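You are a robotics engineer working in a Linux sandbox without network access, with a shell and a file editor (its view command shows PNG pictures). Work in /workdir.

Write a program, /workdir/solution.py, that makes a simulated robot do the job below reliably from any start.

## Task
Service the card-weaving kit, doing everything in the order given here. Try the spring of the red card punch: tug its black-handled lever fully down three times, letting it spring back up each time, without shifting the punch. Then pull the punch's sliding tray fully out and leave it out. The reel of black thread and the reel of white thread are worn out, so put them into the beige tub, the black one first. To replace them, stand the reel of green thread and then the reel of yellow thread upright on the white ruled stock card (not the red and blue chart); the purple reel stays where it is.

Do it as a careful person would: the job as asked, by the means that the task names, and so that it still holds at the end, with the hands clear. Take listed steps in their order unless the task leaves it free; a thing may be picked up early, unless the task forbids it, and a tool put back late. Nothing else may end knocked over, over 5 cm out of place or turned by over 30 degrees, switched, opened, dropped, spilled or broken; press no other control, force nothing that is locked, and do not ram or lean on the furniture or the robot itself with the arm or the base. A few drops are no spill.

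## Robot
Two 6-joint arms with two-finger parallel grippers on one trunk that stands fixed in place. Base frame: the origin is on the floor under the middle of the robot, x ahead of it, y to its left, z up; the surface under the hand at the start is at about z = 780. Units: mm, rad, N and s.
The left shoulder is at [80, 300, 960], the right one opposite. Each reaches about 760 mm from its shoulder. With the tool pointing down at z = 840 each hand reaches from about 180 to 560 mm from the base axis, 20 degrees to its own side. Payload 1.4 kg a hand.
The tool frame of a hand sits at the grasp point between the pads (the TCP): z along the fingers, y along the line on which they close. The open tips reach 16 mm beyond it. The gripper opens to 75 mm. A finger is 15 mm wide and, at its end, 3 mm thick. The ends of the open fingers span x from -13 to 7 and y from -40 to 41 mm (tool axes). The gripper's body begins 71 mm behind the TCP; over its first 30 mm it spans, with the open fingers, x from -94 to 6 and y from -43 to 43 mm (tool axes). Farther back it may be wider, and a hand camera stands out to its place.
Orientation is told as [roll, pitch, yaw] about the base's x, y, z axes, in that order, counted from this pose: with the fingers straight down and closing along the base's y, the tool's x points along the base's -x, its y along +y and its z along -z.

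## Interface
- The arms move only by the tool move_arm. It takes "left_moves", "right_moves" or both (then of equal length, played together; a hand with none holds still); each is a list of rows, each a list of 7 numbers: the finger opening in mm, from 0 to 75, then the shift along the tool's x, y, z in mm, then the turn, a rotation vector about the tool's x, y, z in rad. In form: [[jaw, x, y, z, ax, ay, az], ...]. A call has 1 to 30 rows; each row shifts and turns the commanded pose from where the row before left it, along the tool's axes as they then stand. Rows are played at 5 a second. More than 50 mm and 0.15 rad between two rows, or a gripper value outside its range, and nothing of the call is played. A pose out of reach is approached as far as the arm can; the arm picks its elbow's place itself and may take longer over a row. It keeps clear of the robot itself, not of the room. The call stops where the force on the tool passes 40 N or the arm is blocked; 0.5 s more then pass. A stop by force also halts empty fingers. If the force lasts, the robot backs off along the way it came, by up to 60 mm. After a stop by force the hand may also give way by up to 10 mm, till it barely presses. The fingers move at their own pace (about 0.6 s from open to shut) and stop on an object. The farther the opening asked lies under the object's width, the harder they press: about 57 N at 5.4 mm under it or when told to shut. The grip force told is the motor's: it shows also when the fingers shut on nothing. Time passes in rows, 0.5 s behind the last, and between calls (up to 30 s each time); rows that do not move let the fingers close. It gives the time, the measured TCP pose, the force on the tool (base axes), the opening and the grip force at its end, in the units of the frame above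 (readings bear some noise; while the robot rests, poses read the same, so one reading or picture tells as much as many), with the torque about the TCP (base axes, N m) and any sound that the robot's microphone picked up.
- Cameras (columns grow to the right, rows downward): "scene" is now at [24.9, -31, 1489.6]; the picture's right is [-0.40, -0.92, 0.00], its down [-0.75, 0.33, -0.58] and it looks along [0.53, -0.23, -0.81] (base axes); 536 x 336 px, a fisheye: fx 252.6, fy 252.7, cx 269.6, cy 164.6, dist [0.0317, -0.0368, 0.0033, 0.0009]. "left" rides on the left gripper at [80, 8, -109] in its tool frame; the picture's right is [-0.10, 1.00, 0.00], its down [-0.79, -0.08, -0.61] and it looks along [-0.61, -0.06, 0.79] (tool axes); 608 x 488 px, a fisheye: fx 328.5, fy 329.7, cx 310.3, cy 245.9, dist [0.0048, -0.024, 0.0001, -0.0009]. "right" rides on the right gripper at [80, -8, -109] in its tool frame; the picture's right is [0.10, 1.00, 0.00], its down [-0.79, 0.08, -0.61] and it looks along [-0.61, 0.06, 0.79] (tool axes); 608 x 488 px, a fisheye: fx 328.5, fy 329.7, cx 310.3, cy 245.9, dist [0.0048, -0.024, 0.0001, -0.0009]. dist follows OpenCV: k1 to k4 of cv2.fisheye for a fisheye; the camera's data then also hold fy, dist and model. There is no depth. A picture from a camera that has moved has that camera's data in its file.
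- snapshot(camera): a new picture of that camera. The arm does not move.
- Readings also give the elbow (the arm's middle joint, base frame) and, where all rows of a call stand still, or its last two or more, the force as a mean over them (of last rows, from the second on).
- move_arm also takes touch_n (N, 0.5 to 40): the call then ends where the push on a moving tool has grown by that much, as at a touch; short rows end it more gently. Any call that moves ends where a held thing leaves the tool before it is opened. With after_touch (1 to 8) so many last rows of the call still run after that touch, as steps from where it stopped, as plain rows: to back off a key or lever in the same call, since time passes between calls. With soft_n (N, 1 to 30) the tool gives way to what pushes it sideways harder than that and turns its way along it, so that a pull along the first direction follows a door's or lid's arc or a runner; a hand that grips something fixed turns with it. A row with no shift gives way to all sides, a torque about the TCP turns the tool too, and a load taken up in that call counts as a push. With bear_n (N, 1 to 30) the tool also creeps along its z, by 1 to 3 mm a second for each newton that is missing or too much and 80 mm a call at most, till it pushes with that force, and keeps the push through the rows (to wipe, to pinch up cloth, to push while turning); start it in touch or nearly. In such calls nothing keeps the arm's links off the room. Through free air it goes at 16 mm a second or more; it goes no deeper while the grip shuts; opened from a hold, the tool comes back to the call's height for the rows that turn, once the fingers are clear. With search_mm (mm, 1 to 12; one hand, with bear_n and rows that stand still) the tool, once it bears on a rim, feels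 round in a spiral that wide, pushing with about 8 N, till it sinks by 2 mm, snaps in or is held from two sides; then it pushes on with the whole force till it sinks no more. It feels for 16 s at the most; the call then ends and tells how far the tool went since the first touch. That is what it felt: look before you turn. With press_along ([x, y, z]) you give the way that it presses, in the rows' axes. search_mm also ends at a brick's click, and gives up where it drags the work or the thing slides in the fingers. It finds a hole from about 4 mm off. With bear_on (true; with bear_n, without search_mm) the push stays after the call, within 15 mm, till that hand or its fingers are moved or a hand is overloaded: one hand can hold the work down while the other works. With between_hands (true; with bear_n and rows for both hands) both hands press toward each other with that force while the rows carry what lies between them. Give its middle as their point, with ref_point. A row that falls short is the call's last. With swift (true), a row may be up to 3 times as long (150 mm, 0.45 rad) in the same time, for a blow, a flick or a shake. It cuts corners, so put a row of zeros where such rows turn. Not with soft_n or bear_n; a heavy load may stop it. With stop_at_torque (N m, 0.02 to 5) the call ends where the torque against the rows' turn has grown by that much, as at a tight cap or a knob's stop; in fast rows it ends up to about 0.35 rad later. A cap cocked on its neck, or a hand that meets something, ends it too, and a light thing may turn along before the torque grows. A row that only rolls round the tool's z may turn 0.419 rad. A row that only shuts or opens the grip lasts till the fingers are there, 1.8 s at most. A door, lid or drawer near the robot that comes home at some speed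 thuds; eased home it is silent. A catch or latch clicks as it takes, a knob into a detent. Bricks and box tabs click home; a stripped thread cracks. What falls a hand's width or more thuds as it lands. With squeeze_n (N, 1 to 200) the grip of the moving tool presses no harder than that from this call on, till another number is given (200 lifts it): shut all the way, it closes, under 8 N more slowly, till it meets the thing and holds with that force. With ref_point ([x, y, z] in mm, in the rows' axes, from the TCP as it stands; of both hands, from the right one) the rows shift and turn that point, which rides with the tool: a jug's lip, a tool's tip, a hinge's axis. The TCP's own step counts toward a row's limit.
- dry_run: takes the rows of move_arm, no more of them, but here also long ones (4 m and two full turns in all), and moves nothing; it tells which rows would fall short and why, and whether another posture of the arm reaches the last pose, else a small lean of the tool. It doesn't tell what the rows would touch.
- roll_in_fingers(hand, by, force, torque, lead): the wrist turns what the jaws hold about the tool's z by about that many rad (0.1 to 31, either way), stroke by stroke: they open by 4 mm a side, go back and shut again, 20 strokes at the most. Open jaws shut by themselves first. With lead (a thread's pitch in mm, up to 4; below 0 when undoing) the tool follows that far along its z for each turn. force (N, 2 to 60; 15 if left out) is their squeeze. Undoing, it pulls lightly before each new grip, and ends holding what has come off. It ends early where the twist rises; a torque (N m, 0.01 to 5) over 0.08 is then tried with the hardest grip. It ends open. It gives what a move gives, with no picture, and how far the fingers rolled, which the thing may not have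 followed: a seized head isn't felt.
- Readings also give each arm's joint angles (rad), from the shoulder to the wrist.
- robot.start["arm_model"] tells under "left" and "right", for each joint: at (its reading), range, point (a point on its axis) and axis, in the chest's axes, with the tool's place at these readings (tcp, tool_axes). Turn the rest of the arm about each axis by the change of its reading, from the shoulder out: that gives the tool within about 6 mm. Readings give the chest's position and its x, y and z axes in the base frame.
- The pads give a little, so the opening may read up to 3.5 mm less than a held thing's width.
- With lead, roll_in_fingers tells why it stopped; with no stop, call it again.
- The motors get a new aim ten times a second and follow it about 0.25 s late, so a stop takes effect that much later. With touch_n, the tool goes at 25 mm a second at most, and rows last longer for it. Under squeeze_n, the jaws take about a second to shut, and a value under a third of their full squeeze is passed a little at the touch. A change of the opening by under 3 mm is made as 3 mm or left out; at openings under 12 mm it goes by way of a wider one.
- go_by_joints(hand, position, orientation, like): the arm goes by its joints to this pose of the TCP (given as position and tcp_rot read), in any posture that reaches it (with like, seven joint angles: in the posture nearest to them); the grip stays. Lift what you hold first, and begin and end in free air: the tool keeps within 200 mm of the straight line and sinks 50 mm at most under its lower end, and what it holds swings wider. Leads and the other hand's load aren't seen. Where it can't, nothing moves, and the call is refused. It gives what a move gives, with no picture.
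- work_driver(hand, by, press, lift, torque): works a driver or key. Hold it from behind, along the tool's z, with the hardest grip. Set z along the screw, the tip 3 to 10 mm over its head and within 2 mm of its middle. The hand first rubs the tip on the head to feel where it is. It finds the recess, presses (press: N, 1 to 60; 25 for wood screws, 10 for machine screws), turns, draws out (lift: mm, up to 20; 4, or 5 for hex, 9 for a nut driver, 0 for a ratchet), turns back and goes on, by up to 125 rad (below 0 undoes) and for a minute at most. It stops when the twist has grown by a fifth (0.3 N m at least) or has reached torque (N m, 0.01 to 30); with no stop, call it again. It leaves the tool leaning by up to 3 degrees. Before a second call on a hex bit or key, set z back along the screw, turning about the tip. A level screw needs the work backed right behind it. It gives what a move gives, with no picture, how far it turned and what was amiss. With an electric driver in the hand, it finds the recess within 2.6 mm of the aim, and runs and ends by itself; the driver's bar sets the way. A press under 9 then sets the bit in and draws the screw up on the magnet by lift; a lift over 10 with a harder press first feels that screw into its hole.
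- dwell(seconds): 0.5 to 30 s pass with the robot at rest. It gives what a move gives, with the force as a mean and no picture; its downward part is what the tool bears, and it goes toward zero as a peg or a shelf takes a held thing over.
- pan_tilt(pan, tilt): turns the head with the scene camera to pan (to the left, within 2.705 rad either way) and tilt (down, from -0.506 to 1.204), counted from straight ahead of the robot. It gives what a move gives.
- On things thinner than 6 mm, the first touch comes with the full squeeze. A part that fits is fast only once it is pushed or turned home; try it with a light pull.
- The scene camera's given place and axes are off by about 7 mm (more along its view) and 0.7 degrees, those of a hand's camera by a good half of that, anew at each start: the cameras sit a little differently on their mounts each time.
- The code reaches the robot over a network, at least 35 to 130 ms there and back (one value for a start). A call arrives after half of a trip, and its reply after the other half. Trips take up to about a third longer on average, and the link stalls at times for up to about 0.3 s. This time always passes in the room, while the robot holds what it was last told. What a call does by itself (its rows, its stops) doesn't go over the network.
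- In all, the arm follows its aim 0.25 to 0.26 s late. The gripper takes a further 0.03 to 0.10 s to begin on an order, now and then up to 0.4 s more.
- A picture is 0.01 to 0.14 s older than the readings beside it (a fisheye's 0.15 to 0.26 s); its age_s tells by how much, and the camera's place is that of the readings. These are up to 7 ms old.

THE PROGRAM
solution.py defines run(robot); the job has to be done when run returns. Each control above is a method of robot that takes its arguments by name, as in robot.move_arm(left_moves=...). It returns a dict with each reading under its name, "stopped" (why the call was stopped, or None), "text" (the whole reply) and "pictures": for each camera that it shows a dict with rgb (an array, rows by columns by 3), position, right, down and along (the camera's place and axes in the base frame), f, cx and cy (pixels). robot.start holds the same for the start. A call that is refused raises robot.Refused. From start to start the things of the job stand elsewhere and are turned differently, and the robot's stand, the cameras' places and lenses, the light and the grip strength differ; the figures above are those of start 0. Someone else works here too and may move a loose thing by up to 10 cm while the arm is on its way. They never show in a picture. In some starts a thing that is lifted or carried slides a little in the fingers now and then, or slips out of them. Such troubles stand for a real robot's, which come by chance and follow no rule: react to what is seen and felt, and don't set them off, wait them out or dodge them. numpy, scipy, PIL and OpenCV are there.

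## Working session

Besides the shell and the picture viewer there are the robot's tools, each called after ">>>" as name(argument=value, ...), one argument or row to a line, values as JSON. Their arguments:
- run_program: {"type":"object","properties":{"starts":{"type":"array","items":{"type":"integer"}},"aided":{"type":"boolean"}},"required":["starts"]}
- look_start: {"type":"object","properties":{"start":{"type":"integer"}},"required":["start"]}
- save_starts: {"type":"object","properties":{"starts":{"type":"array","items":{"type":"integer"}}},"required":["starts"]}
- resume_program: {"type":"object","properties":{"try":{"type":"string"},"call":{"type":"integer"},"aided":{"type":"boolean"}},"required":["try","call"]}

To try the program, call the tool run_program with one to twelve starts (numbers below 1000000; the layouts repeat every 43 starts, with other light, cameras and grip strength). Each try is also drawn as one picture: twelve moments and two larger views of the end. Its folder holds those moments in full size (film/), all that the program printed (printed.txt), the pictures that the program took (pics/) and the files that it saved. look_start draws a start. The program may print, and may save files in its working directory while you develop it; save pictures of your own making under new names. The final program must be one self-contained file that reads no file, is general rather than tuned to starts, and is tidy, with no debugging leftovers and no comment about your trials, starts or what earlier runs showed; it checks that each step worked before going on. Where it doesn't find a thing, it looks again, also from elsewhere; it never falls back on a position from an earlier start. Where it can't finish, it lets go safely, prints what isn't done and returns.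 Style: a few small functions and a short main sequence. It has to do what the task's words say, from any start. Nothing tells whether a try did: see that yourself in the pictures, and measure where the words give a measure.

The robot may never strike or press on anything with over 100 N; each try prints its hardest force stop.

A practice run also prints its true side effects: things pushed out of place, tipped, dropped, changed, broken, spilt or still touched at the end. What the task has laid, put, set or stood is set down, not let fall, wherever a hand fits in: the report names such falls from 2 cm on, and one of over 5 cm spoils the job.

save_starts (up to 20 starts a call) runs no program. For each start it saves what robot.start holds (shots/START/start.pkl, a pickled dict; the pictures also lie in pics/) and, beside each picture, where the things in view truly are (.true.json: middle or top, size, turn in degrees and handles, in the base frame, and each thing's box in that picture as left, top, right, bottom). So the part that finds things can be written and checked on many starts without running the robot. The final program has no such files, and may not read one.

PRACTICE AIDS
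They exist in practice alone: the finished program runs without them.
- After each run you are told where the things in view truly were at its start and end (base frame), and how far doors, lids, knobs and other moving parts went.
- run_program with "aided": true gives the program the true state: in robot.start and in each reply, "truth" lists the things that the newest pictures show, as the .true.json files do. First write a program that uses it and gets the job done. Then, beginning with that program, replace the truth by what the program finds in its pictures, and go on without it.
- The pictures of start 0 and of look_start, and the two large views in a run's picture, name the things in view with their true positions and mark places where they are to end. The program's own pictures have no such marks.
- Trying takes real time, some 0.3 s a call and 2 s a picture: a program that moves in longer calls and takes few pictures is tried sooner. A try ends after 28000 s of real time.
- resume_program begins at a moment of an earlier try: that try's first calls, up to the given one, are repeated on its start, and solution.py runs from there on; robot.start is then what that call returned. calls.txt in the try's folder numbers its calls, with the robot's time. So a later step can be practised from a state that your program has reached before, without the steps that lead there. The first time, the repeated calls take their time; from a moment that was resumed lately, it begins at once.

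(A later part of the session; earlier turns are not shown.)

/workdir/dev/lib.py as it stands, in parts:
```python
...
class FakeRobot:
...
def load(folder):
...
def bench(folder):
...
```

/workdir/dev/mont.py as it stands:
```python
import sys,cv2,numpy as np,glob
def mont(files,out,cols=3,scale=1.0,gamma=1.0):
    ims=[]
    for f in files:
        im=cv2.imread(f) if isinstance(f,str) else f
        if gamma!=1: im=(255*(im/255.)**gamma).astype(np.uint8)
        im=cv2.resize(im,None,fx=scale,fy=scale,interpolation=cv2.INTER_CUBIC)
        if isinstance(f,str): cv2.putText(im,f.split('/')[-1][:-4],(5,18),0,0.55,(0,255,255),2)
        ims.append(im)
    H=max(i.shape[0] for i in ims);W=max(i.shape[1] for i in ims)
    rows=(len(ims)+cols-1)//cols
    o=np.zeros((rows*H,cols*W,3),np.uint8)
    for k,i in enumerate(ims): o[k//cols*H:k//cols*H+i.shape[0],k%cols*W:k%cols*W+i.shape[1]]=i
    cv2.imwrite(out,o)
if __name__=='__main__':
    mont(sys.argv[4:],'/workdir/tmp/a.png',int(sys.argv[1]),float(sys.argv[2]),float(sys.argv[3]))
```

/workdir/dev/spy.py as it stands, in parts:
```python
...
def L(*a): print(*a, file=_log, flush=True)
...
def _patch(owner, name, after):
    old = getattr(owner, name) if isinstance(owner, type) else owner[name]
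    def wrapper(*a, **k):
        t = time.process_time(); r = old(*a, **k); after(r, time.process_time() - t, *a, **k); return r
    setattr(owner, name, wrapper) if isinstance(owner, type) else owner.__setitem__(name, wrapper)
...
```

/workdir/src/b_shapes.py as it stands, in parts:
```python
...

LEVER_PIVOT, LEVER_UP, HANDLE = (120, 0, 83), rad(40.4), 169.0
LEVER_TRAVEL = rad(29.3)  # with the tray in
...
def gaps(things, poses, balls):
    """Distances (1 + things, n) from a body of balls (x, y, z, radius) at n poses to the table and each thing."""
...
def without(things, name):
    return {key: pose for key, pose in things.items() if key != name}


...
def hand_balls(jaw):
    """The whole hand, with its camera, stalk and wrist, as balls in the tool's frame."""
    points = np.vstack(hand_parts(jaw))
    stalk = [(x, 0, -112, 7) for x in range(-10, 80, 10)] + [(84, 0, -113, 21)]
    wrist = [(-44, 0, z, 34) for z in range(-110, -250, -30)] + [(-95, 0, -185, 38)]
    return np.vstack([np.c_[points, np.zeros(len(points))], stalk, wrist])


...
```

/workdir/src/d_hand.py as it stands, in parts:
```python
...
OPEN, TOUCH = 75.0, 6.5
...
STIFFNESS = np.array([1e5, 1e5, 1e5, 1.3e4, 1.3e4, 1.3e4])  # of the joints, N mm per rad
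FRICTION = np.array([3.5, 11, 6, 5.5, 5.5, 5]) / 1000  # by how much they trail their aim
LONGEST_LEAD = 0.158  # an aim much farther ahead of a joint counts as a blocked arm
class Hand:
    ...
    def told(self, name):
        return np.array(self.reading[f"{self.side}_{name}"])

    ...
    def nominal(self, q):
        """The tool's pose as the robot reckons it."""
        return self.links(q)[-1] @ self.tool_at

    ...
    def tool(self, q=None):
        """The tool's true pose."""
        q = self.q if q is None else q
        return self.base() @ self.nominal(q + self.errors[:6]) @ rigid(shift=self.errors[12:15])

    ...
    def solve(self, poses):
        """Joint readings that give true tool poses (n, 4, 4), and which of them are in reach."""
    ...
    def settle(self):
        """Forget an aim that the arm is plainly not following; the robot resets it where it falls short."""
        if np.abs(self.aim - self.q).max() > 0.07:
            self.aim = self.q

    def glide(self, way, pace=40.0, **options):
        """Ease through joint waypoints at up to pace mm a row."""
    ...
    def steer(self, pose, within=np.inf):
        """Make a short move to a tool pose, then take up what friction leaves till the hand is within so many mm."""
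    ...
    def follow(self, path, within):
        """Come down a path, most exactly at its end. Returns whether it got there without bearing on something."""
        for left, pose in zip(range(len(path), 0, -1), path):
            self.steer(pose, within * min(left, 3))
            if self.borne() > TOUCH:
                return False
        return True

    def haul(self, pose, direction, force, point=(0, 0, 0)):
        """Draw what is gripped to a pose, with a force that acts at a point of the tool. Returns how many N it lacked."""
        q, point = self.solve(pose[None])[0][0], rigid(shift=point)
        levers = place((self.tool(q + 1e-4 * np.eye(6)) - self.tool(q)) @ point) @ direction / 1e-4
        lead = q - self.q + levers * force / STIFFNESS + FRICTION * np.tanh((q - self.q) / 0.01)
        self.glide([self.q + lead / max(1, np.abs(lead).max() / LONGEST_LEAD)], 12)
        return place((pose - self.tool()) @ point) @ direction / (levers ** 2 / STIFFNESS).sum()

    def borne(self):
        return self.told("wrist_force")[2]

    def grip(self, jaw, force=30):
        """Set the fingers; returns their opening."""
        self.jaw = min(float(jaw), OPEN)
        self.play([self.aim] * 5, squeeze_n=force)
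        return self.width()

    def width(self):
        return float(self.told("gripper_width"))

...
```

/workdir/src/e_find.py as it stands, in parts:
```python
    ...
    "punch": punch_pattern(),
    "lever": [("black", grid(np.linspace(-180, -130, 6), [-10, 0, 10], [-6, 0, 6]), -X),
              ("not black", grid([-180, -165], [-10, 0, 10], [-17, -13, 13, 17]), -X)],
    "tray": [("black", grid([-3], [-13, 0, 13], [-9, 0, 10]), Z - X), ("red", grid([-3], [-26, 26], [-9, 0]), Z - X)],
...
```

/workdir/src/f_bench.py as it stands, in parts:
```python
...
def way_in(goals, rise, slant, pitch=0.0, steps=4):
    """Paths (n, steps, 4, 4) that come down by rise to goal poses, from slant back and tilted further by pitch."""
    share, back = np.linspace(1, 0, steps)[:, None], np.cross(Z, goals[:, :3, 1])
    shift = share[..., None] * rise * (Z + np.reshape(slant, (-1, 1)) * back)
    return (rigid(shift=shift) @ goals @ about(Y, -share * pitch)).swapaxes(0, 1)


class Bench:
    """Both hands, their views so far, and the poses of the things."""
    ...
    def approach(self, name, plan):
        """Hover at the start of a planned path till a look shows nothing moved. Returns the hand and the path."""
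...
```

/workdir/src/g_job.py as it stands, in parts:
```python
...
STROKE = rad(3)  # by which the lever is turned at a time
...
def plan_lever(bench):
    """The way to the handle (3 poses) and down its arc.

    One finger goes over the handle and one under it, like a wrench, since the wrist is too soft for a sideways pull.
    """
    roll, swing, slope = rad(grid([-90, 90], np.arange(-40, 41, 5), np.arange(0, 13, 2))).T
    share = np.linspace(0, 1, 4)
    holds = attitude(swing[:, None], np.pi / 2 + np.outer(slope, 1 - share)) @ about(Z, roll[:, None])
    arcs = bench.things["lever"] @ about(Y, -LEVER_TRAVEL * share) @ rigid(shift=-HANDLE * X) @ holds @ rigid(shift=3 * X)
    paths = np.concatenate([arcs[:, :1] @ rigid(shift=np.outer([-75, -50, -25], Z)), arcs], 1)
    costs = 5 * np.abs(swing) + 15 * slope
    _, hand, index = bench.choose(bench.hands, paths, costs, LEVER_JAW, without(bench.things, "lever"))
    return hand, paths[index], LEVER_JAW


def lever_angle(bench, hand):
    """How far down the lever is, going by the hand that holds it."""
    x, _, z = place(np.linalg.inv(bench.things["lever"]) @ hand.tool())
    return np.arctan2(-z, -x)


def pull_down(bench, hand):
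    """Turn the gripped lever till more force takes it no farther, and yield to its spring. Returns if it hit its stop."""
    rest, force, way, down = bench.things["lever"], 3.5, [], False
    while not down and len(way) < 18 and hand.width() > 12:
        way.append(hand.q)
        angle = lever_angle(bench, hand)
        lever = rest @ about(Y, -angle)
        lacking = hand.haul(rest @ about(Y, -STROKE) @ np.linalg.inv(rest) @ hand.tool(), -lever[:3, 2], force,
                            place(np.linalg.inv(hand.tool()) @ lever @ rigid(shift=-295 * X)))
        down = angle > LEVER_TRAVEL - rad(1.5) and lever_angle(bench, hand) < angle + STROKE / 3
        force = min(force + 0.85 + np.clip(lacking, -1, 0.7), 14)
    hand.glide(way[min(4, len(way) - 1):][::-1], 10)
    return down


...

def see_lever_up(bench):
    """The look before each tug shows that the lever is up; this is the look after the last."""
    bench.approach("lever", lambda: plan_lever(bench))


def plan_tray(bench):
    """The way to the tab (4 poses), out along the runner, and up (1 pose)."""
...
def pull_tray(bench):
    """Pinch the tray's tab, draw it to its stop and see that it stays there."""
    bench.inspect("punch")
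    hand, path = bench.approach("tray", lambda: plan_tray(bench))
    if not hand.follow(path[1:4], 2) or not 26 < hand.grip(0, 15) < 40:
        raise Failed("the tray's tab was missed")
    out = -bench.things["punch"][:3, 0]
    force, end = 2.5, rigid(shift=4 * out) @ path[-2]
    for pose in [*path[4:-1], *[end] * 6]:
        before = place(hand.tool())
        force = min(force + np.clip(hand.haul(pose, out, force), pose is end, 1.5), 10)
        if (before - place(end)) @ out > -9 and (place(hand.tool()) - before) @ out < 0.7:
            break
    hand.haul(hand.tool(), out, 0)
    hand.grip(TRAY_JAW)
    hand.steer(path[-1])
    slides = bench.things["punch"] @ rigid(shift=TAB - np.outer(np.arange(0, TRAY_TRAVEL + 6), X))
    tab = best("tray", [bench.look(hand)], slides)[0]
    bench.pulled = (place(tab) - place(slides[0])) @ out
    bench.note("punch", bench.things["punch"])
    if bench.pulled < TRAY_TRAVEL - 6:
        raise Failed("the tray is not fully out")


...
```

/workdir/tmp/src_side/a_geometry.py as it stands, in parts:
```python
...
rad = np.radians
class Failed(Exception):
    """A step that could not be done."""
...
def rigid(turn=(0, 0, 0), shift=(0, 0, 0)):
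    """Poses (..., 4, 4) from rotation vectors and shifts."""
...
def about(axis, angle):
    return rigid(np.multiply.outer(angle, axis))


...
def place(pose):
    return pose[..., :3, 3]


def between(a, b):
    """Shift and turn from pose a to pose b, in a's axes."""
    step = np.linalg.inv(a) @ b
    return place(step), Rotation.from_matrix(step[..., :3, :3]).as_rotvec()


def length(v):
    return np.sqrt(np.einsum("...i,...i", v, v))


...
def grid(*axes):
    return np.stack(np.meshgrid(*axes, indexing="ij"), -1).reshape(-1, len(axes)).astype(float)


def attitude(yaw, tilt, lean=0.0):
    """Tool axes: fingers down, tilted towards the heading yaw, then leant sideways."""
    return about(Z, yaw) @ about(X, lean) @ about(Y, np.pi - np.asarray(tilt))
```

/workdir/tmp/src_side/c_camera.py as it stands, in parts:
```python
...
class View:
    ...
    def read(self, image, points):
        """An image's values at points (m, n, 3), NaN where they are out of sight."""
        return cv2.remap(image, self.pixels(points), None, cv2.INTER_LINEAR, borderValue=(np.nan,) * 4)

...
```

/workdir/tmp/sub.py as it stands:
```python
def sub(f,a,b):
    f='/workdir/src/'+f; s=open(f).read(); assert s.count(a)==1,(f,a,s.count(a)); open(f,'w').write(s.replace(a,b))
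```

```bash
cd /workdir && cat > tmp/e.py <<'E'
exec(open('/workdir/tmp/sub.py').read())
s=open('/workdir/src/g_job.py').read()
a=s.index("def pull_down"); b=s.index("def see_lever_up")
new='''def pull_down(bench, hand, count):
    """Turn the gripped lever till more force takes it no farther, then yield to its spring."""
    rest, force, thrust, way = bench.things["lever"], 2.5, 3.0, []
    while len(way) < 18 and hand.width() > 12:
        way.append(hand.q)
        angle = lever_angle(bench, hand)
        if angle > LEVER_TRAVEL - rad(1.5):
            bench.tugs = count
        lever = rest @ about(Y, -angle)
        inward, _, up = lever[:3, :3].T
        lacking = hand.haul(rest @ about(Y, -STROKE) @ np.linalg.inv(rest) @ hand.tool(), thrust * inward - force * up, -up,
                            place(np.linalg.inv(hand.tool()) @ lever @ rigid(shift=-385 * X)))
        if bench.tugs == count and lever_angle(bench, hand) < angle + STROKE / 3:
            break
        force = min(force + 0.65 + np.clip(lacking, -1, 0.6), 11)
        thrust = np.clip(thrust + 0.5 * hand.told("wrist_force") @ inward, -5, 12)  # so as not to drag the punch
    hand.glide(way[min(4, len(way) - 1):][::-1], 10)


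def tug_lever(bench, count):
    """Grip the handle, pull it fully down and let it spring back."""
    if bench.tugs >= count:
        return
    hand, path = bench.approach("lever", lambda: plan_lever(bench))
    try:
        if not hand.follow(path[1:4], 3) or not 14 < hand.grip(0, 70) < 28:
            raise Failed("the lever's handle was missed")
        pull_down(bench, hand, count)
    finally:
        hand.grip(OPEN)
        hand.steer(path[0])
    if bench.tugs < count:
        raise Failed("the lever did not go fully down")


'''
open('/workdir/src/g_job.py','w').write(s[:a]+new+s[b:])
sub('g_job.py','np.arange(0, 13, 2))).T','np.arange(0, 17, 2))).T')
sub('g_job.py','[-75, -50, -25]','[-84, -56, -28]')
sub('g_job.py','hand.haul(pose, out, force)','hand.haul(pose, force * out, out)')
sub('g_job.py','hand.haul(hand.tool(), out, 0)','hand.haul(hand.tool(), 0 * out, out)')
s=open('/workdir/src/d_hand.py').read()
a=s.index("    def haul"); b=s.index("    def borne")
new='''    def haul(self, pose, force, direction, point=(0, 0, 0)):
        """Draw what is gripped to a pose, with a force that acts at a point of the tool's frame.

        Returns how many N it lacked in a direction.
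        """
        q, point = self.solve(pose[None])[0][0], rigid(shift=point)
        levers = place((self.tool(q + 1e-4 * np.eye(6)) - self.tool(q)) @ point) / 1e-4
        lead = q - self.q + levers @ force / STIFFNESS + FRICTION * np.tanh((q - self.q) / 0.01)
        self.glide([self.q + lead / max(1, np.abs(lead).max() / LONGEST_LEAD)], 12)
        return place((pose - self.tool()) @ point) @ direction / ((levers @ direction) ** 2 / STIFFNESS).sum()

'''
open('/workdir/src/d_hand.py','w').write(s[:a]+new+s[b:])
sub('d_hand.py','.max() > 0.07:','.max() > 0.035:')
sub('b_shapes.py','rad(40.4), 169.0','rad(40.4), 160.0')
sub('e_find.py','''[("black", grid(np.linspace(-180''','''[("dark", grid(np.linspace(-180''')
sub('e_find.py','''("not black", grid([-180''','''("not dark", grid([-180''')
sub('c_camera.py','''    "red":''','''    "dark": [(-4, -0.2), (-0.3, 0.3), (0.08, 0.4)],
    "red":''')
E
python3 tmp/e.py
cat > tmp/lever.py <<'E'
_S['marks']=1
def ang(h): return [x['now'] for x in h.reading.get('truth',()) if 'lever' in x['name'] or 'tray' in x['name']]
def _h(r,t,h,p,f,d,*a):
    s,u=between(h.nominal(h.q),h.nominal(h.aim))
    L(f"      HAUL f{f@d:.1f} lack{r:.1f} lag{length(s):.0f} est{np.degrees(lever_angle(_S['bench'],h)):.1f} {ang(h)} w{h.width()}")
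_patch(Hand,'haul',_h)
_patch(globals(),'best',lambda r,t,name,v,p: L(f"   best {name} {r[1]:.2f} {place(np.linalg.inv(p[len(p)//2])@r[0])}") if name in ('lever','tray') and len(p)>1 else 0)
E
(cat tmp/lever.py; echo "del STEPS[5:]") > tmp/x.py
cat > dev/lev.sh <<'E'
#!/bin/sh
# lever and tray summary of runs
for f in "$@"; do echo "$f"; python3 - "$f" <<'P'
import sys,re
t=open(sys.argv[1]+'/log.txt').read().split('\n'); hs=[]
for l in t:
    if 'HAUL' in l: hs.append(l.split('HAUL ')[1]); continue
    if hs and 'haul' not in l: print('  ',len(hs),'|',hs[0],'|',' | '.join(hs[-3:] if 'w3' in hs[-1] else hs[-2:])); hs=[]
    if 'best' in l or 'plan_lever' in l or 'plan_tray' in l: print(re.sub(r'\[[ \d.-]*\] (?=y)','',l)[:110])
    if 'STOP' in l or 'MOVED' in l: print(re.sub(r'\[.*?w\d','',l,1)[:200])
P
done
E
chmod +x dev/lev.sh; dev/build.sh tmp/x.py
```

```text
(no output)
```

>>> run_program(
  starts=[24,4],
  aided=true,
)

```text
start 24: the program ran to its end; ended at 298 s after 184 calls; force stops 0; side effects: none; picture: runs/037_start24/film.png
truly, at the start (base frame, mm): card punch lever middle [767.0, 60.0, 932.0], turned to -0.0 degrees (shut 0.0, open 36.0); card punch tray middle [759.0, 60.0, 801.0], slid to 0.0 (shut 0.0, open 120.0); thread spool middle [690.0, -154.0, 805.0], turned -90.0 degrees; waste tub middle [700.0, -418.0, 828.0], turned -2.0 degrees; thread spool middle [690.0, -186.0, 805.0], turned -90.0 degrees; thread spool middle [501.0, 82.0, 801.0], turned 134.0 degrees; pasteboard stock card middle [543.0, -139.0, 780.0], turned 140.0 degrees; thread spool middle [516.0, -355.0, 801.0], turned -166.0 degrees; ink pad middle [570.0, 450.0, 788.0], turned -90.0 degrees; thread spool middle [580.0, -470.0,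 801.0], turned -90.0 degrees; sponge middle [700.0, 300.0, 796.0]; bead dish middle [690.0, -170.0, 796.0], turned -90.0 degrees; rubber stamp middle [730.0, 470.0, 819.0], turned -90.0 degrees; threading chart middle [833.0, -280.0, 780.0], its own corners [[777.0, -190.0, 780.0], [771.0, -365.0, 780.0], [889.0, -370.0, 780.0], [895.0, -194.0, 780.0]], 100% lying open
truly, at the end (base frame, mm): card punch lever middle [767.0, 60.0, 932.0], turned to -0.0 degrees (shut 0.0, open 36.0); card punch tray middle [759.0, 60.0, 801.0], slid to 0.0 (shut 0.0, open 120.0); thread spool middle [690.0, -154.0, 805.0], turned -90.0 degrees; waste tub middle [700.0, -418.0, 828.0], turned -2.0 degrees; thread spool middle [690.0, -186.0, 805.0], turned -90.0 degrees; thread spool middle [501.0, 82.0, 801.0], turned 134.0 degrees; pasteboard stock card middle [543.0, -139.0, 780.0], turned 140.0 degrees; thread spool middle [516.0, -355.0, 801.0], turned -166.0 degrees; ink pad middle [570.0, 450.0, 788.0], turned -90.0 degrees; thread spool middle [580.0, -470.0, 801.0], turned -90.0 degrees
truly, parts that move: card punch lever turns from 0 (shut) to 36 (open) degrees: -0 at the start, -0 to 29.4 on the way, -0 at the end; card punch tray slides from 0 (shut) to 120 (open) mm: 0 at the start, 0 to 0 on the way, 0 at the end; bead box lid turns from 0 (shut) to 170 (open) degrees: -0 at the start, -0 to -0 on the way, -0 at the end; card punch ram slides from 0 (shut) to 10 (open) mm: -0 at the start, -0 to 8 on the way, -0 at the end
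no clear way within reach
no clear way within reach
no clear way within reach
no clear way within reach
no clear way within reach
Stopped: no clear way within reach. Not done: pulling the tray out.
calls 184 pictures 27 cpu 30

start 4: the program ran to its end; ended at 276 s after 169 calls; force stops 0; side effects: none; picture: runs/037_start4/film.png
truly, at the start (base frame, mm): card punch lever middle [585.0, -500.0, 932.0], turned to -0.0 degrees (shut 0.0, open 36.0); card punch tray middle [579.0, -494.0, 801.0], slid to 0.0 (shut 0.0, open 120.0); thread spool middle [379.0, -597.0, 805.0], turned -135.0 degrees; waste tub middle [204.0, -813.0, 828.0], turned -147.0 degrees; thread spool middle [356.0, -619.0, 805.0], turned -135.0 degrees; thread spool middle [330.0, -453.0, 801.0], turned -13.0 degrees; pasteboard stock card middle [269.0, -540.0, 780.0], turned 63.0 degrees; thread spool middle [109.0, -642.0, 801.0], turned 150.0 degrees; thread spool middle [78.0, -742.0, 801.0], turned -135.0 degrees; bead dish middle [368.0, -608.0, 796.0], turned -135.0 degrees; threading chart middle [391.0, -787.0, 780.0], its own corners [[415.0, -683.0, 780.0], [287.0, -803.0, 780.0], [367.0, -890.0, 780.0], [496.0, -770.0, 780.0]], 100% lying open; bead box lid middle [278.0, -953.0, 805.0], turned to -0.0 degrees (shut 0.0, open 170.0); red bead box middle [276.0, -955.0, 792.0], turned -136.0 degrees; lace bobbin bag middle [528.0, -716.0, 789.0], turned -135.0 degrees; weaving card middle [438.0, -904.0, 789.0], turned -128.0 degrees; weaving card middle [439.0, -903.0, 788.0], turned -128.0 degrees
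truly, at the end (base frame, mm): card punch lever middle [585.0, -500.0, 932.0], turned to -0.0 degrees (shut 0.0, open 36.0); card punch tray middle [494.0, -409.0, 801.0], slid to 120.0 (shut 0.0, open 120.0); thread spool middle [379.0, -597.0, 805.0], turned -135.0 degrees; waste tub middle [204.0, -813.0, 828.0], turned -147.0 degrees; thread spool middle [356.0, -619.0, 805.0], turned -135.0 degrees; thread spool middle [330.0, -453.0, 801.0], turned -13.0 degrees; pasteboard stock card middle [269.0, -540.0, 780.0], turned 63.0 degrees; thread spool middle [109.0, -642.0, 801.0], turned 150.0 degrees; blue card blank middle [509.0, -424.0, 800.0], turned -135.0 degrees; bead dish middle [368.0, -608.0, 796.0], turned -135.0 degrees; card punch middle [559.0, -474.0, 827.0], turned -135.0 degrees; card punch ram middle [629.0, -544.0, 839.0], slid to -0.0 (shut 0.0, open 10.0); thread spool middle [78.0, -742.0, 801.0], turned -135.0 degrees; lace bobbin bag middle [528.0, -716.0, 789.0], turned -135.0 degrees; threading chart middle [391.0, -787.0, 780.0], its own corners [[415.0, -683.0, 780.0], [287.0, -803.0, 780.0], [367.0, -890.0, 780.0], [496.0, -770.0, 780.0]], 100% lying open
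truly, parts that move: card punch lever turns from 0 (shut) to 36 (open) degrees: -0 at the start, -0 to 29.4 on the way, -0 at the end; card punch tray slides from 0 (shut) to 120 (open) mm: 0 at the start, 0 to 120 on the way, 120 at the end; bead box lid turns from 0 (shut) to 170 (open) degrees: -0 at the start, -0 to -0 on the way, -0 at the end; card punch ram slides from 0 (shut) to 10 (open) mm: -0 at the start, -0 to 8 on the way, -0 at the end
calls 169 pictures 25 cpu 25
```

```bash
cd /workdir && dev/lev.sh runs/037_*
```

```text
runs/037_start24
   plan_lever [] left y112 t0 l-62 .. y110 t0 l-62 .. y111 t0 l-79 0.4s
   best lever 0.88 [0. 0. 1.]
   10 | f2.5 lack3.7 lag10 est8.1 [7.2, 0.0] w18.0 | f9.9 lack-0.3 lag59 est31.5 [29.1, 0.0] w18.3 | f10.3 lack3.3 lag68 est31.8 [29.4, 0.0] w19.4
   plan_lever [] left y112 t0 l-62 .. y110 t0 l-62 .. y111 t0 l-79 0.4s
   best lever 0.87 [-0.   0.   0.5]
   10 | f2.5 lack3.2 lag11 est7.6 [6.7, 0.0] w18.0 | f8.3 lack1.1 lag59 est30.8 [28.9, 0.0] w18.3 | f9.5 lack4.0 lag63 est31.7 [29.3, 0.0] w18.7
   plan_lever [] left y112 t0 l-62 .. y110 t0 l-62 .. y111 t0 l-79 0.3s
   best lever 0.89 [0. 0. 1.]
   11 | f2.5 lack5.0 lag10 est8.0 [6.5, 0.0] w17.8 | f9.6 lack1.4 lag64 est32.2 [29.3, 0.0] w18.5 | f10.9 lack3.1 lag70 est32.3 [29.4, 0.0] w20.7
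   plan_lever [] left y112 t0 l-62 .. y110 t0 l-62 .. y111 t0 l-79 0.3s
   best lever 0.89 [0. 0. 1.]
runs/037_start4
   plan_lever [] right y61 t0 l-50 .. y64 t0 l-50 .. y62 t0 l-79 0.4s
   best lever 0.92 [ 0.  -0.  -2.5]
   12 | f2.5 lack1.0 lag6 est2.2 [2.5, 0.0] w17.8 | f8.5 lack1.6 lag23 est31.2 [29.3, 0.0] w18.8 | f9.7 lack4.7 lag30 est31.1 [29.4, 0.0] w21.8
   plan_lever [] right y60 t0 l-50 .. y64 t0 l-50 .. y62 t0 l-79 0.4s
   best lever 0.93 [ 0.  -0.   1.5]
   12 | f2.5 lack0.7 lag6 est2.6 [2.6, 0.0] w17.8 | f9.3 lack1.7 lag24 est31.4 [29.3, 0.0] w18.6 | f10.5 lack5.1 lag31 est31.6 [29.4, 0.0] w21.3
   plan_lever [] right y61 t0 l-50 .. y64 t0 l-50 .. y62 t0 l-79 0.3s
   best lever 0.93 [0. 0. 0.]
   12 | f2.5 lack1.6 lag8 est2.3 [2.4, 0.0] w17.8 | f8.5 lack2.3 lag23 est31.2 [29.3, 0.0] w18.8 | f9.8 lack4.5 lag28 est31.5 [29.4, 0.0] w21.4
   plan_lever [] right y61 t0 l-50 .. y64 t0 l-50 .. y62 t0 l-79 0.4s
   best lever 0.93 [ 0.  -0.   0.5]
   plan_tray [] right y-29 t49 l0 .. y-27 t49 l0 .. y-35 t45 l0 0.7s
   best tray 0.69 [0.  4.5 0. ]
   9 | f2.5 lack0.1 lag12 est54.8 [-0.0, 20.6] w35.8 | f3.3 lack1.2 lag19 est49.5 [-0.0, 120.0] w35.8 | f4.5 lack1.1 lag24 est49.6 [-0.0, 120.0] w35.7 | f0.0 lack0.3 lag1 est49.5 [-0.0, 120.0] w35.7
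   best tray 0.69 [-62.  -0.   0.]
```

```bash
cd /workdir && cat > tmp/r2.py <<'E'
exec(open('/workdir/dev/lib.py').read())
for run in ('037_start24','033_start20'):
    d=pickle.load(open(f'runs/{run}/bench.pkl','rb')); b=Bench(FakeRobot(d['start'])); b.things=d['things']
    for h in b.hands: h.errors=d['hands'][h.side]['errors']
    h=b.hands[1]; tab=b.things['tray']; T=without(b.things,'tray')
    for sw in (0,-10,-20):
      for height in (4,8):
        t=np.arange(48,64,2); P=tab@rigid(shift=height*Z)@attitude(rad(sw),rad(t))@rigid(shift=(2,0,-6)); q,r=h.solve(P); c=gaps(T,P,hand_balls(52)).min(0)
        print(run,sw,height,' '.join(f"{a}:{q[i,2]:.2f}{'+' if r[i] else '-'}c{c[i]:.0f}" for i,a in enumerate(t)))
E
python3 tmp/r2.py
```

```text
037_start24 0 4 48:0.45-c9 50:0.45-c9 52:0.45-c10 54:0.45-c10 56:0.45-c7 58:0.58+c4 60:0.69+c1 62:0.77+c-4
037_start24 0 8 48:0.45-c13 50:0.45-c13 52:0.45-c14 54:0.45-c13 56:0.45-c9 58:0.57+c6 60:0.69+c3 62:0.77+c-0
037_start24 -10 4 48:0.45-c9 50:0.45-c9 52:0.45-c10 54:0.45+c9 56:0.62+c5 58:0.73+c2 60:0.82+c-1 62:0.89+c-4
037_start24 -10 8 48:0.45-c11 50:0.64-c11 52:0.45-c10 54:0.45-c10 56:0.62+c8 58:0.73+c4 60:0.81+c1 62:0.89+c-2
037_start24 -20 4 48:0.45-c6 50:0.45-c6 52:0.45-c6 54:0.54+c5 56:0.68+c1 58:0.77+c-3 60:0.86+c-7 62:0.92+c-9
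037_start24 -20 8 48:0.45-c6 50:0.45-c6 52:0.45-c6 54:0.53+c6 56:0.67+c4 58:0.77+c-0 60:0.85+c-5 62:0.92+c-8
033_start20 0 4 48:0.45-c9 50:0.45-c9 52:0.45-c10 54:0.45-c10 56:0.62+c7 58:0.74+c4 60:0.82+c1 62:0.89+c-4
033_start20 0 8 48:0.45-c13 50:0.45-c13 52:0.45-c14 54:0.45-c13 56:0.62+c9 58:0.73+c6 60:0.82+c3 62:0.89+c-0
033_start20 -10 4 48:0.45-c9 50:0.45-c9 52:0.45-c10 54:0.60+c9 56:0.72+c5 58:0.82+c2 60:0.89+c-1 62:0.96+c-4
033_start20 -10 8 48:0.45-c11 50:0.45-c11 52:0.45-c10 54:0.59+c10 56:0.72+c8 58:0.82+c4 60:0.89+c1 62:0.96+c-2
033_start20 -20 4 48:0.54-c6 50:0.45-c6 52:0.45-c6 54:0.60+c5 56:0.72+c1 58:0.82+c-3 60:0.90+c-7 62:0.96+c-9
033_start20 -20 8 48:0.54-c6 50:0.45-c6 52:0.45-c6 54:0.59+c6 56:0.72+c4 58:0.82+c-0 60:0.89+c-5 62:0.96+c-8
```

```bash
cd /workdir && tail -22 runs/037_start24/log.txt | cut -c1-140 | head -12; cat >> tmp/r2.py <<'E'
    try: b.view_point=None; print(plan_tray(b)[0].side)
    except Failed as e: print(e)
    first,last,hurry=rad(58),rad(45),1; share=np.linspace(0,1,7); tilts=first+(last-first)*share
    pulls=tab@rigid(shift=4*Z)@rigid(shift=np.outer(-120*share,X))@attitude(0,tilts)@rigid(shift=(2,0,-6))
    P=np.concatenate([way_in(pulls[:1],42,.6)[0,:-1],pulls,way_in(pulls[-1:],45,0)[0,:1]]); q,r=h.solve(P); print(r*1,q[:,2],gaps(T,P,hand_balls(52)).min(0))
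E
python3 tmp/r2.py | grep -v "^03"
```

```text
   view 23 ties 6 0.7s
   fit punch v1 n1 [736.   53.7 780. ] yaw-0 up1.00 s0.85 moved [-1.   3.1  0. ] 0.1s
   fit shaded green v1 n1 [505.8  74.9 801.5] yaw0 up1.00 s0.82 0.1s
#168 274s recover>grip l n5 [627.3 185.9 933.4] y-39 t51 l2 F[ 0.4 -0.3  2.1] w74.8 g0.0
#169 275s recover>withdraw>steer l n3 [626.8 187.1 935.7] y-39 t51 l1 F[-10.    0.4  -3.1] w74.8 g0.0
#170 276s recover>withdraw>steer l n4 [627.3 184.7 949.9] y-39 t51 l1 F[-3.5 -0.7 -1.7] w74.8 g0.0
#171 278s recover>withdraw>steer l n4 [626.7 186.8 956.3] y-39 t51 l1 F[ 7.4 -0.6 -0.4] w74.8 g0.0
#172 279s recover>withdraw>steer l n4 [627.3 185.8 973.7] y-39 t51 l1 F[ 8.3 -0.7 -0.5] w74.8 g0.0
#173 281s recover>withdraw>steer l n3 [628.  185.7 986.1] y-39 t52 l2 F[11.8  0.3  2.6] w74.8 g0.0
#174 282s pull_tray>inspect>view_point>travel l n4 [631.6 180.4 945.9] y-38 t47 l1 F[1.9 1.1 1. ] w74.8 g0.0
#176 picture 27 left pull_tray>inspect>refresh>look>view
   view 24 ties 6 0.7s
no clear way within reach
[1 1 1 1 1 1 1 1 1 1 1] [0.88 0.81 0.71 0.58 0.78 0.93 1.04 1.14 1.23 1.3  1.24] [ 14.79  13.11  18.6    3.68   7.77  -8.42 -15.27  -4.63   9.33   9.27  54.27]
left
[1 1 1 1 1 1 1 1 1 1 1] [1.   0.93 0.84 0.74 0.91 1.04 1.15 1.25 1.33 1.41 1.35] [31.1  27.47 18.7   3.68  9.76  9.63  9.51  9.42  9.33  9.27 54.27]
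```

```bash
cd /workdir && cat > tmp/r2.py <<'E'
exec(open('/workdir/dev/lib.py').read())
d=pickle.load(open(f'runs/037_start24/bench.pkl','rb')); b=Bench(FakeRobot(d['start'])); b.things=d['things']
for h in b.hands: h.errors=d['hands'][h.side]['errors']
h=b.hands[1]; tab=b.things['tray']; T=without(b.things,'tray'); print(place(np.linalg.inv(tab)@b.things['green']))
t=np.arange(10,66,1.); p=np.arange(0,121,10)
for sw in (-10,0,10):
  for roll in (-30,-15,0,15,30):
    P=tab@rigid(shift=6*Z)@rigid(shift=np.outer(-p,X))[:,None]@attitude(rad(sw),rad(t))@about(Z,rad(roll))@rigid(shift=(2,0,-6)); P=P.reshape(-1,4,4)
    q,r=h.solve(P); c=np.where(r,gaps(T,P,hand_balls(52)).min(0),-99).reshape(len(p),-1); k=np.minimum(c,9).argmax(1)
    print(sw,roll,' '.join(f"{t[j]:.0f}c{c[i,j]:.0f}" for i,j in enumerate(k)))
E
python3 tmp/r2.py
```

```text
[-204.78   19.58  -11.5 ]
-10 -30 52c1 49c1 47c2 44c2 42c2 40c3 37c3 35c4 33c4 31c5 28c5 26c6 24c8
-10 -15 54c6 51c6 48c6 46c6 43c6 41c7 39c7 36c7 34c7 32c8 30c8 28c8 26c8
-10 0 54c10 52c12 49c8 47c2 44c3 42c6 40c11 37c11 35c11 33c11 31c11 29c11 26c12
-10 15 55c6 52c6 49c6 47c6 45c6 42c6 40c7 38c7 35c7 33c7 31c8 29c8 27c11
-10 30 55c1 52c1 49c1 47c2 44c2 42c2 40c3 37c3 35c4 33c4 31c5 29c5 26c11
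0 -30 53c1 50c1 48c2 45c2 43c2 40c3 38c3 35c4 33c4 31c5 29c5 26c6 24c10
0 -15 55c6 52c6 50c6 47c6 45c6 42c6 40c7 37c7 35c7 33c7 31c8 28c8 26c9
0 0 57c6 54c12 51c8 49c2 46c1 44c2 41c9 39c11 37c11 34c11 32c11 30c11 28c11
0 15 58c5 59c6 60c5 50c-2 47c-3 45c0 42c6 40c7 38c7 35c7 33c7 31c8 28c9
0 30 59c1 56c1 53c1 50c1 48c2 45c2 43c2 40c3 38c3 36c3 33c4 31c5 29c9
10 -30 56c1 53c1 50c1 47c2 45c2 42c2 39c3 37c3 34c4 32c4 29c5 27c6 25c11
10 -15 59c-1 59c6 53c6 50c6 47c6 45c6 42c6 40c7 37c7 35c7 32c8 30c8 27c11
10 0 62c-2 59c6 55c12 53c12 50c11 47c11 44c11 42c11 39c11 37c11 34c11 32c11 29c11
10 15 64c-4 61c3 59c6 61c2 64c-5 49c-6 46c-0 44c5 41c7 38c7 36c7 33c7 31c8
10 30 10c-99 63c1 59c1 65c-5 53c-11 50c-6 47c2 45c2 42c2 39c3 37c3 34c4 32c6
```

```bash
cd /workdir; wc -l src/*; cat src/a_geometry.py src/b_shapes.py
```

```text
   71 src/a_geometry.py
  102 src/b_shapes.py
  142 src/c_camera.py
  197 src/d_hand.py
  128 src/e_find.py
  319 src/f_bench.py
  319 src/g_job.py
 1278 total
"""Service the card-weaving kit: try the punch, pull its tray, bin two reels and stand two new ones.

The hands calibrate themselves on the grain of the table, find things by fitting their known
shapes to the pictures, and choose every pose by its reach and its clearance. Units: mm, rad, N.
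"""
import contextlib
import copy
import itertools

import cv2
import numpy as np
from scipy.spatial.transform import Rotation

TABLE = 780.0
X, Y, Z = np.eye(3)
rad = np.radians


class Failed(Exception):
    """A step that could not be done."""


# ---------------------------------------------------------------- geometry

def rigid(turn=(0, 0, 0), shift=(0, 0, 0)):
    """Poses (..., 4, 4) from rotation vectors and shifts."""
    turn, shift = np.broadcast_arrays(np.asarray(turn, float), np.asarray(shift, float))
    pose = np.zeros(turn.shape[:-1] + (4, 4))
    pose[..., :3, :3] = Rotation.from_rotvec(np.array(turn.reshape(-1, 3))).as_matrix().reshape(turn.shape + (3,))
    pose[..., :3, 3], pose[..., 3, 3] = shift, 1
    return pose


def about(axis, angle):
    return rigid(np.multiply.outer(angle, axis))


def carry(pose, points):
    """Points (n, 3) of a pose's frame in its parent frame."""
    return points @ pose[..., :3, :3].swapaxes(-1, -2) + pose[..., None, :3, 3]


def place(pose):
    return pose[..., :3, 3]


def between(a, b):
    """Shift and turn from pose a to pose b, in a's axes."""
    step = np.linalg.inv(a) @ b
    return place(step), Rotation.from_matrix(step[..., :3, :3]).as_rotvec()


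def length(v):
    return np.sqrt(np.einsum("...i,...i", v, v))


def bearing(v):
    return np.arctan2(v[..., 1], v[..., 0])


def wrap(angle):
    return (angle + np.pi) % (2 * np.pi) - np.pi


def grid(*axes):
    return np.stack(np.meshgrid(*axes, indexing="ij"), -1).reshape(-1, len(axes)).astype(float)


def attitude(yaw, tilt, lean=0.0):
    """Tool axes: fingers down, tilted towards the heading yaw, then leant sideways."""
    return about(Z, yaw) @ about(X, lean) @ about(Y, np.pi - np.asarray(tilt))


# ---------------------------------------------------------------- solid shapes

LEVER_PIVOT, LEVER_UP, HANDLE = (120, 0, 83), rad(40.4), 160.0
LEVER_TRAVEL = rad(29.3)  # with the tray in
TAB, TRAY_TRAVEL = np.array([-25.0, 0, 33]), 120.0
REELS = ("black", "white", "green", "yellow", "purple")
REEL_RADIUS, REEL_HALF = 14.0, 21.5


def lever_frame(pulled):
    """The lever in the punch's frame, its handle along -x."""
    return rigid(shift=LEVER_PIVOT) @ about(Y, LEVER_UP - np.asarray(pulled))


def outside(excess):
    return length(np.maximum(excess, 0)) + np.minimum(excess.max(-1), 0)


def box_gap(p, middle, half):
    return outside(np.abs(p - middle) - half)


def wall_gap(p, foot, rim, height):
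    """Distance to the wall of a round vessel."""
    v, wall = np.stack([length(p[..., :2]) - foot, p[..., 2]], -1), np.array([rim - foot, height])
    return length(v - np.clip(v @ wall / (wall @ wall), 0, 1)[..., None] * wall) - 2


def reel_gap(p):
    return outside(np.stack([length(p[..., :2]) - REEL_RADIUS, np.abs(p[..., 2]) - REEL_HALF], -1))


SOLIDS = {
    "punch": lambda p: np.minimum.reduce([box_gap(p, (0, 0, 7.5), (150, 55, 7.5)),
                                          box_gap(p, (75, 0, 30), (75, 54, 30)),
                                          box_gap(p, (116, 0, 77), (18, 16, 18))]),
    "lever": lambda p: box_gap(p, (-96, 0, 0), (96, 18, 9)),
    "tray": lambda p: np.minimum(box_gap(p, (0, 0, 0), (3, 17, 14)), box_gap(p, (70, 0, -12), (60, 43, 3))),
    "tub": lambda p: wall_gap(p, 49, 60.5, 94),
    "dish": lambda p: wall_gap(p, 32, 46.5, 32),
    **dict.fromkeys(("gripped", "binned"), lambda p: 2 * reel_gap(p)),  # these need only half the room
    **dict.fromkeys((*REELS, "snag"), reel_gap),
}


def gaps(things, poses, balls):
    """Distances (1 + things, n) from a body of balls (x, y, z, radius) at n poses to the table and each thing."""
    points = carry(poses, balls[:, :3]).astype(np.float32)
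    found = [points[..., 2] - TABLE]
    for name in things.keys() & SOLIDS.keys():
        local = (points - np.float32(place(things[name]))) @ np.float32(things[name][:3, :3])
        near = length(local) < balls[:, 3] + (100 if name in REELS else 240)
        found.append(np.full(near.shape, 99, np.float32))
        found[-1][near] = SOLIDS[name](local[near])
    return (np.array(found) - np.float32(balls[:, 3])).min(-1)


def crowding(clear, room):
    """The cost of clearances (things, n) that are less than the room wanted."""
    return np.where(clear > 0, (8 * np.maximum(1 - clear / room, 0)) ** 2, np.inf).sum(0)


def without(things, name):
    return {key: pose for key, pose in things.items() if key != name}


def hand_parts(jaw):
    """Points on the two fingers and the palm, in the tool's frame."""
    z, across, out = np.vstack([grid(np.arange(16, -72, -4), [0, 1], [0, 1]), grid(np.arange(16, -20, -5), [0.5], [0, 1])]).T
    back = np.interp(-z, [-16, 2, 44, 55, 71], [-5, -21, -50, -62, -94])
    thick = np.interp(-z, [-16, 10, 55], [2.5, 7, 23])
    finger = np.c_[6 + (back - 6) * across, jaw / 2 + thick * out, z]
    return finger, finger * [1, -1, 1], grid(np.linspace(-94, 6, 6), np.linspace(-45, 45, 5), [-69, -101])


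def hand_balls(jaw):
    """The whole hand, with its camera, stalk and wrist, as balls in the tool's frame."""
    points = np.vstack(hand_parts(jaw))
    stalk = [(x, 0, -112, 7) for x in range(-10, 80, 10)] + [(84, 0, -113, 21)]
    wrist = [(-44, 0, z, 34) for z in range(-110, -250, -30)] + [(-95, 0, -185, 38)]
    return np.vstack([np.c_[points, np.zeros(len(points))], stalk, wrist])


def ring(radius, z, count=12):
    angle = np.arange(count) * 2 * np.pi / count
    return np.c_[radius * np.cos(angle), radius * np.sin(angle), np.full(count, z)]


REEL_BALLS = np.c_[np.vstack([ring(REEL_RADIUS, z) for z in (-REEL_HALF, 0, REEL_HALF)]), np.zeros(36)]


def staves(foot, rim, height):
    """The wall of a round vessel, as flat pieces."""
    edges = np.stack([ring(foot, 0, 16), ring(rim, height, 16)], 1)
    return list(np.concatenate([edges, np.roll(edges, 1, 0)], 1))


# The corners of the convex pieces with which things block the view.
PIECES = {"tub": staves(50, 62, 95), "dish": staves(33, 47.5, 33), "punch": [grid([0, 150], [-54, 54], [0, 60])],
          **dict.fromkeys(REELS, [REEL_BALLS[:, :3]])}
```

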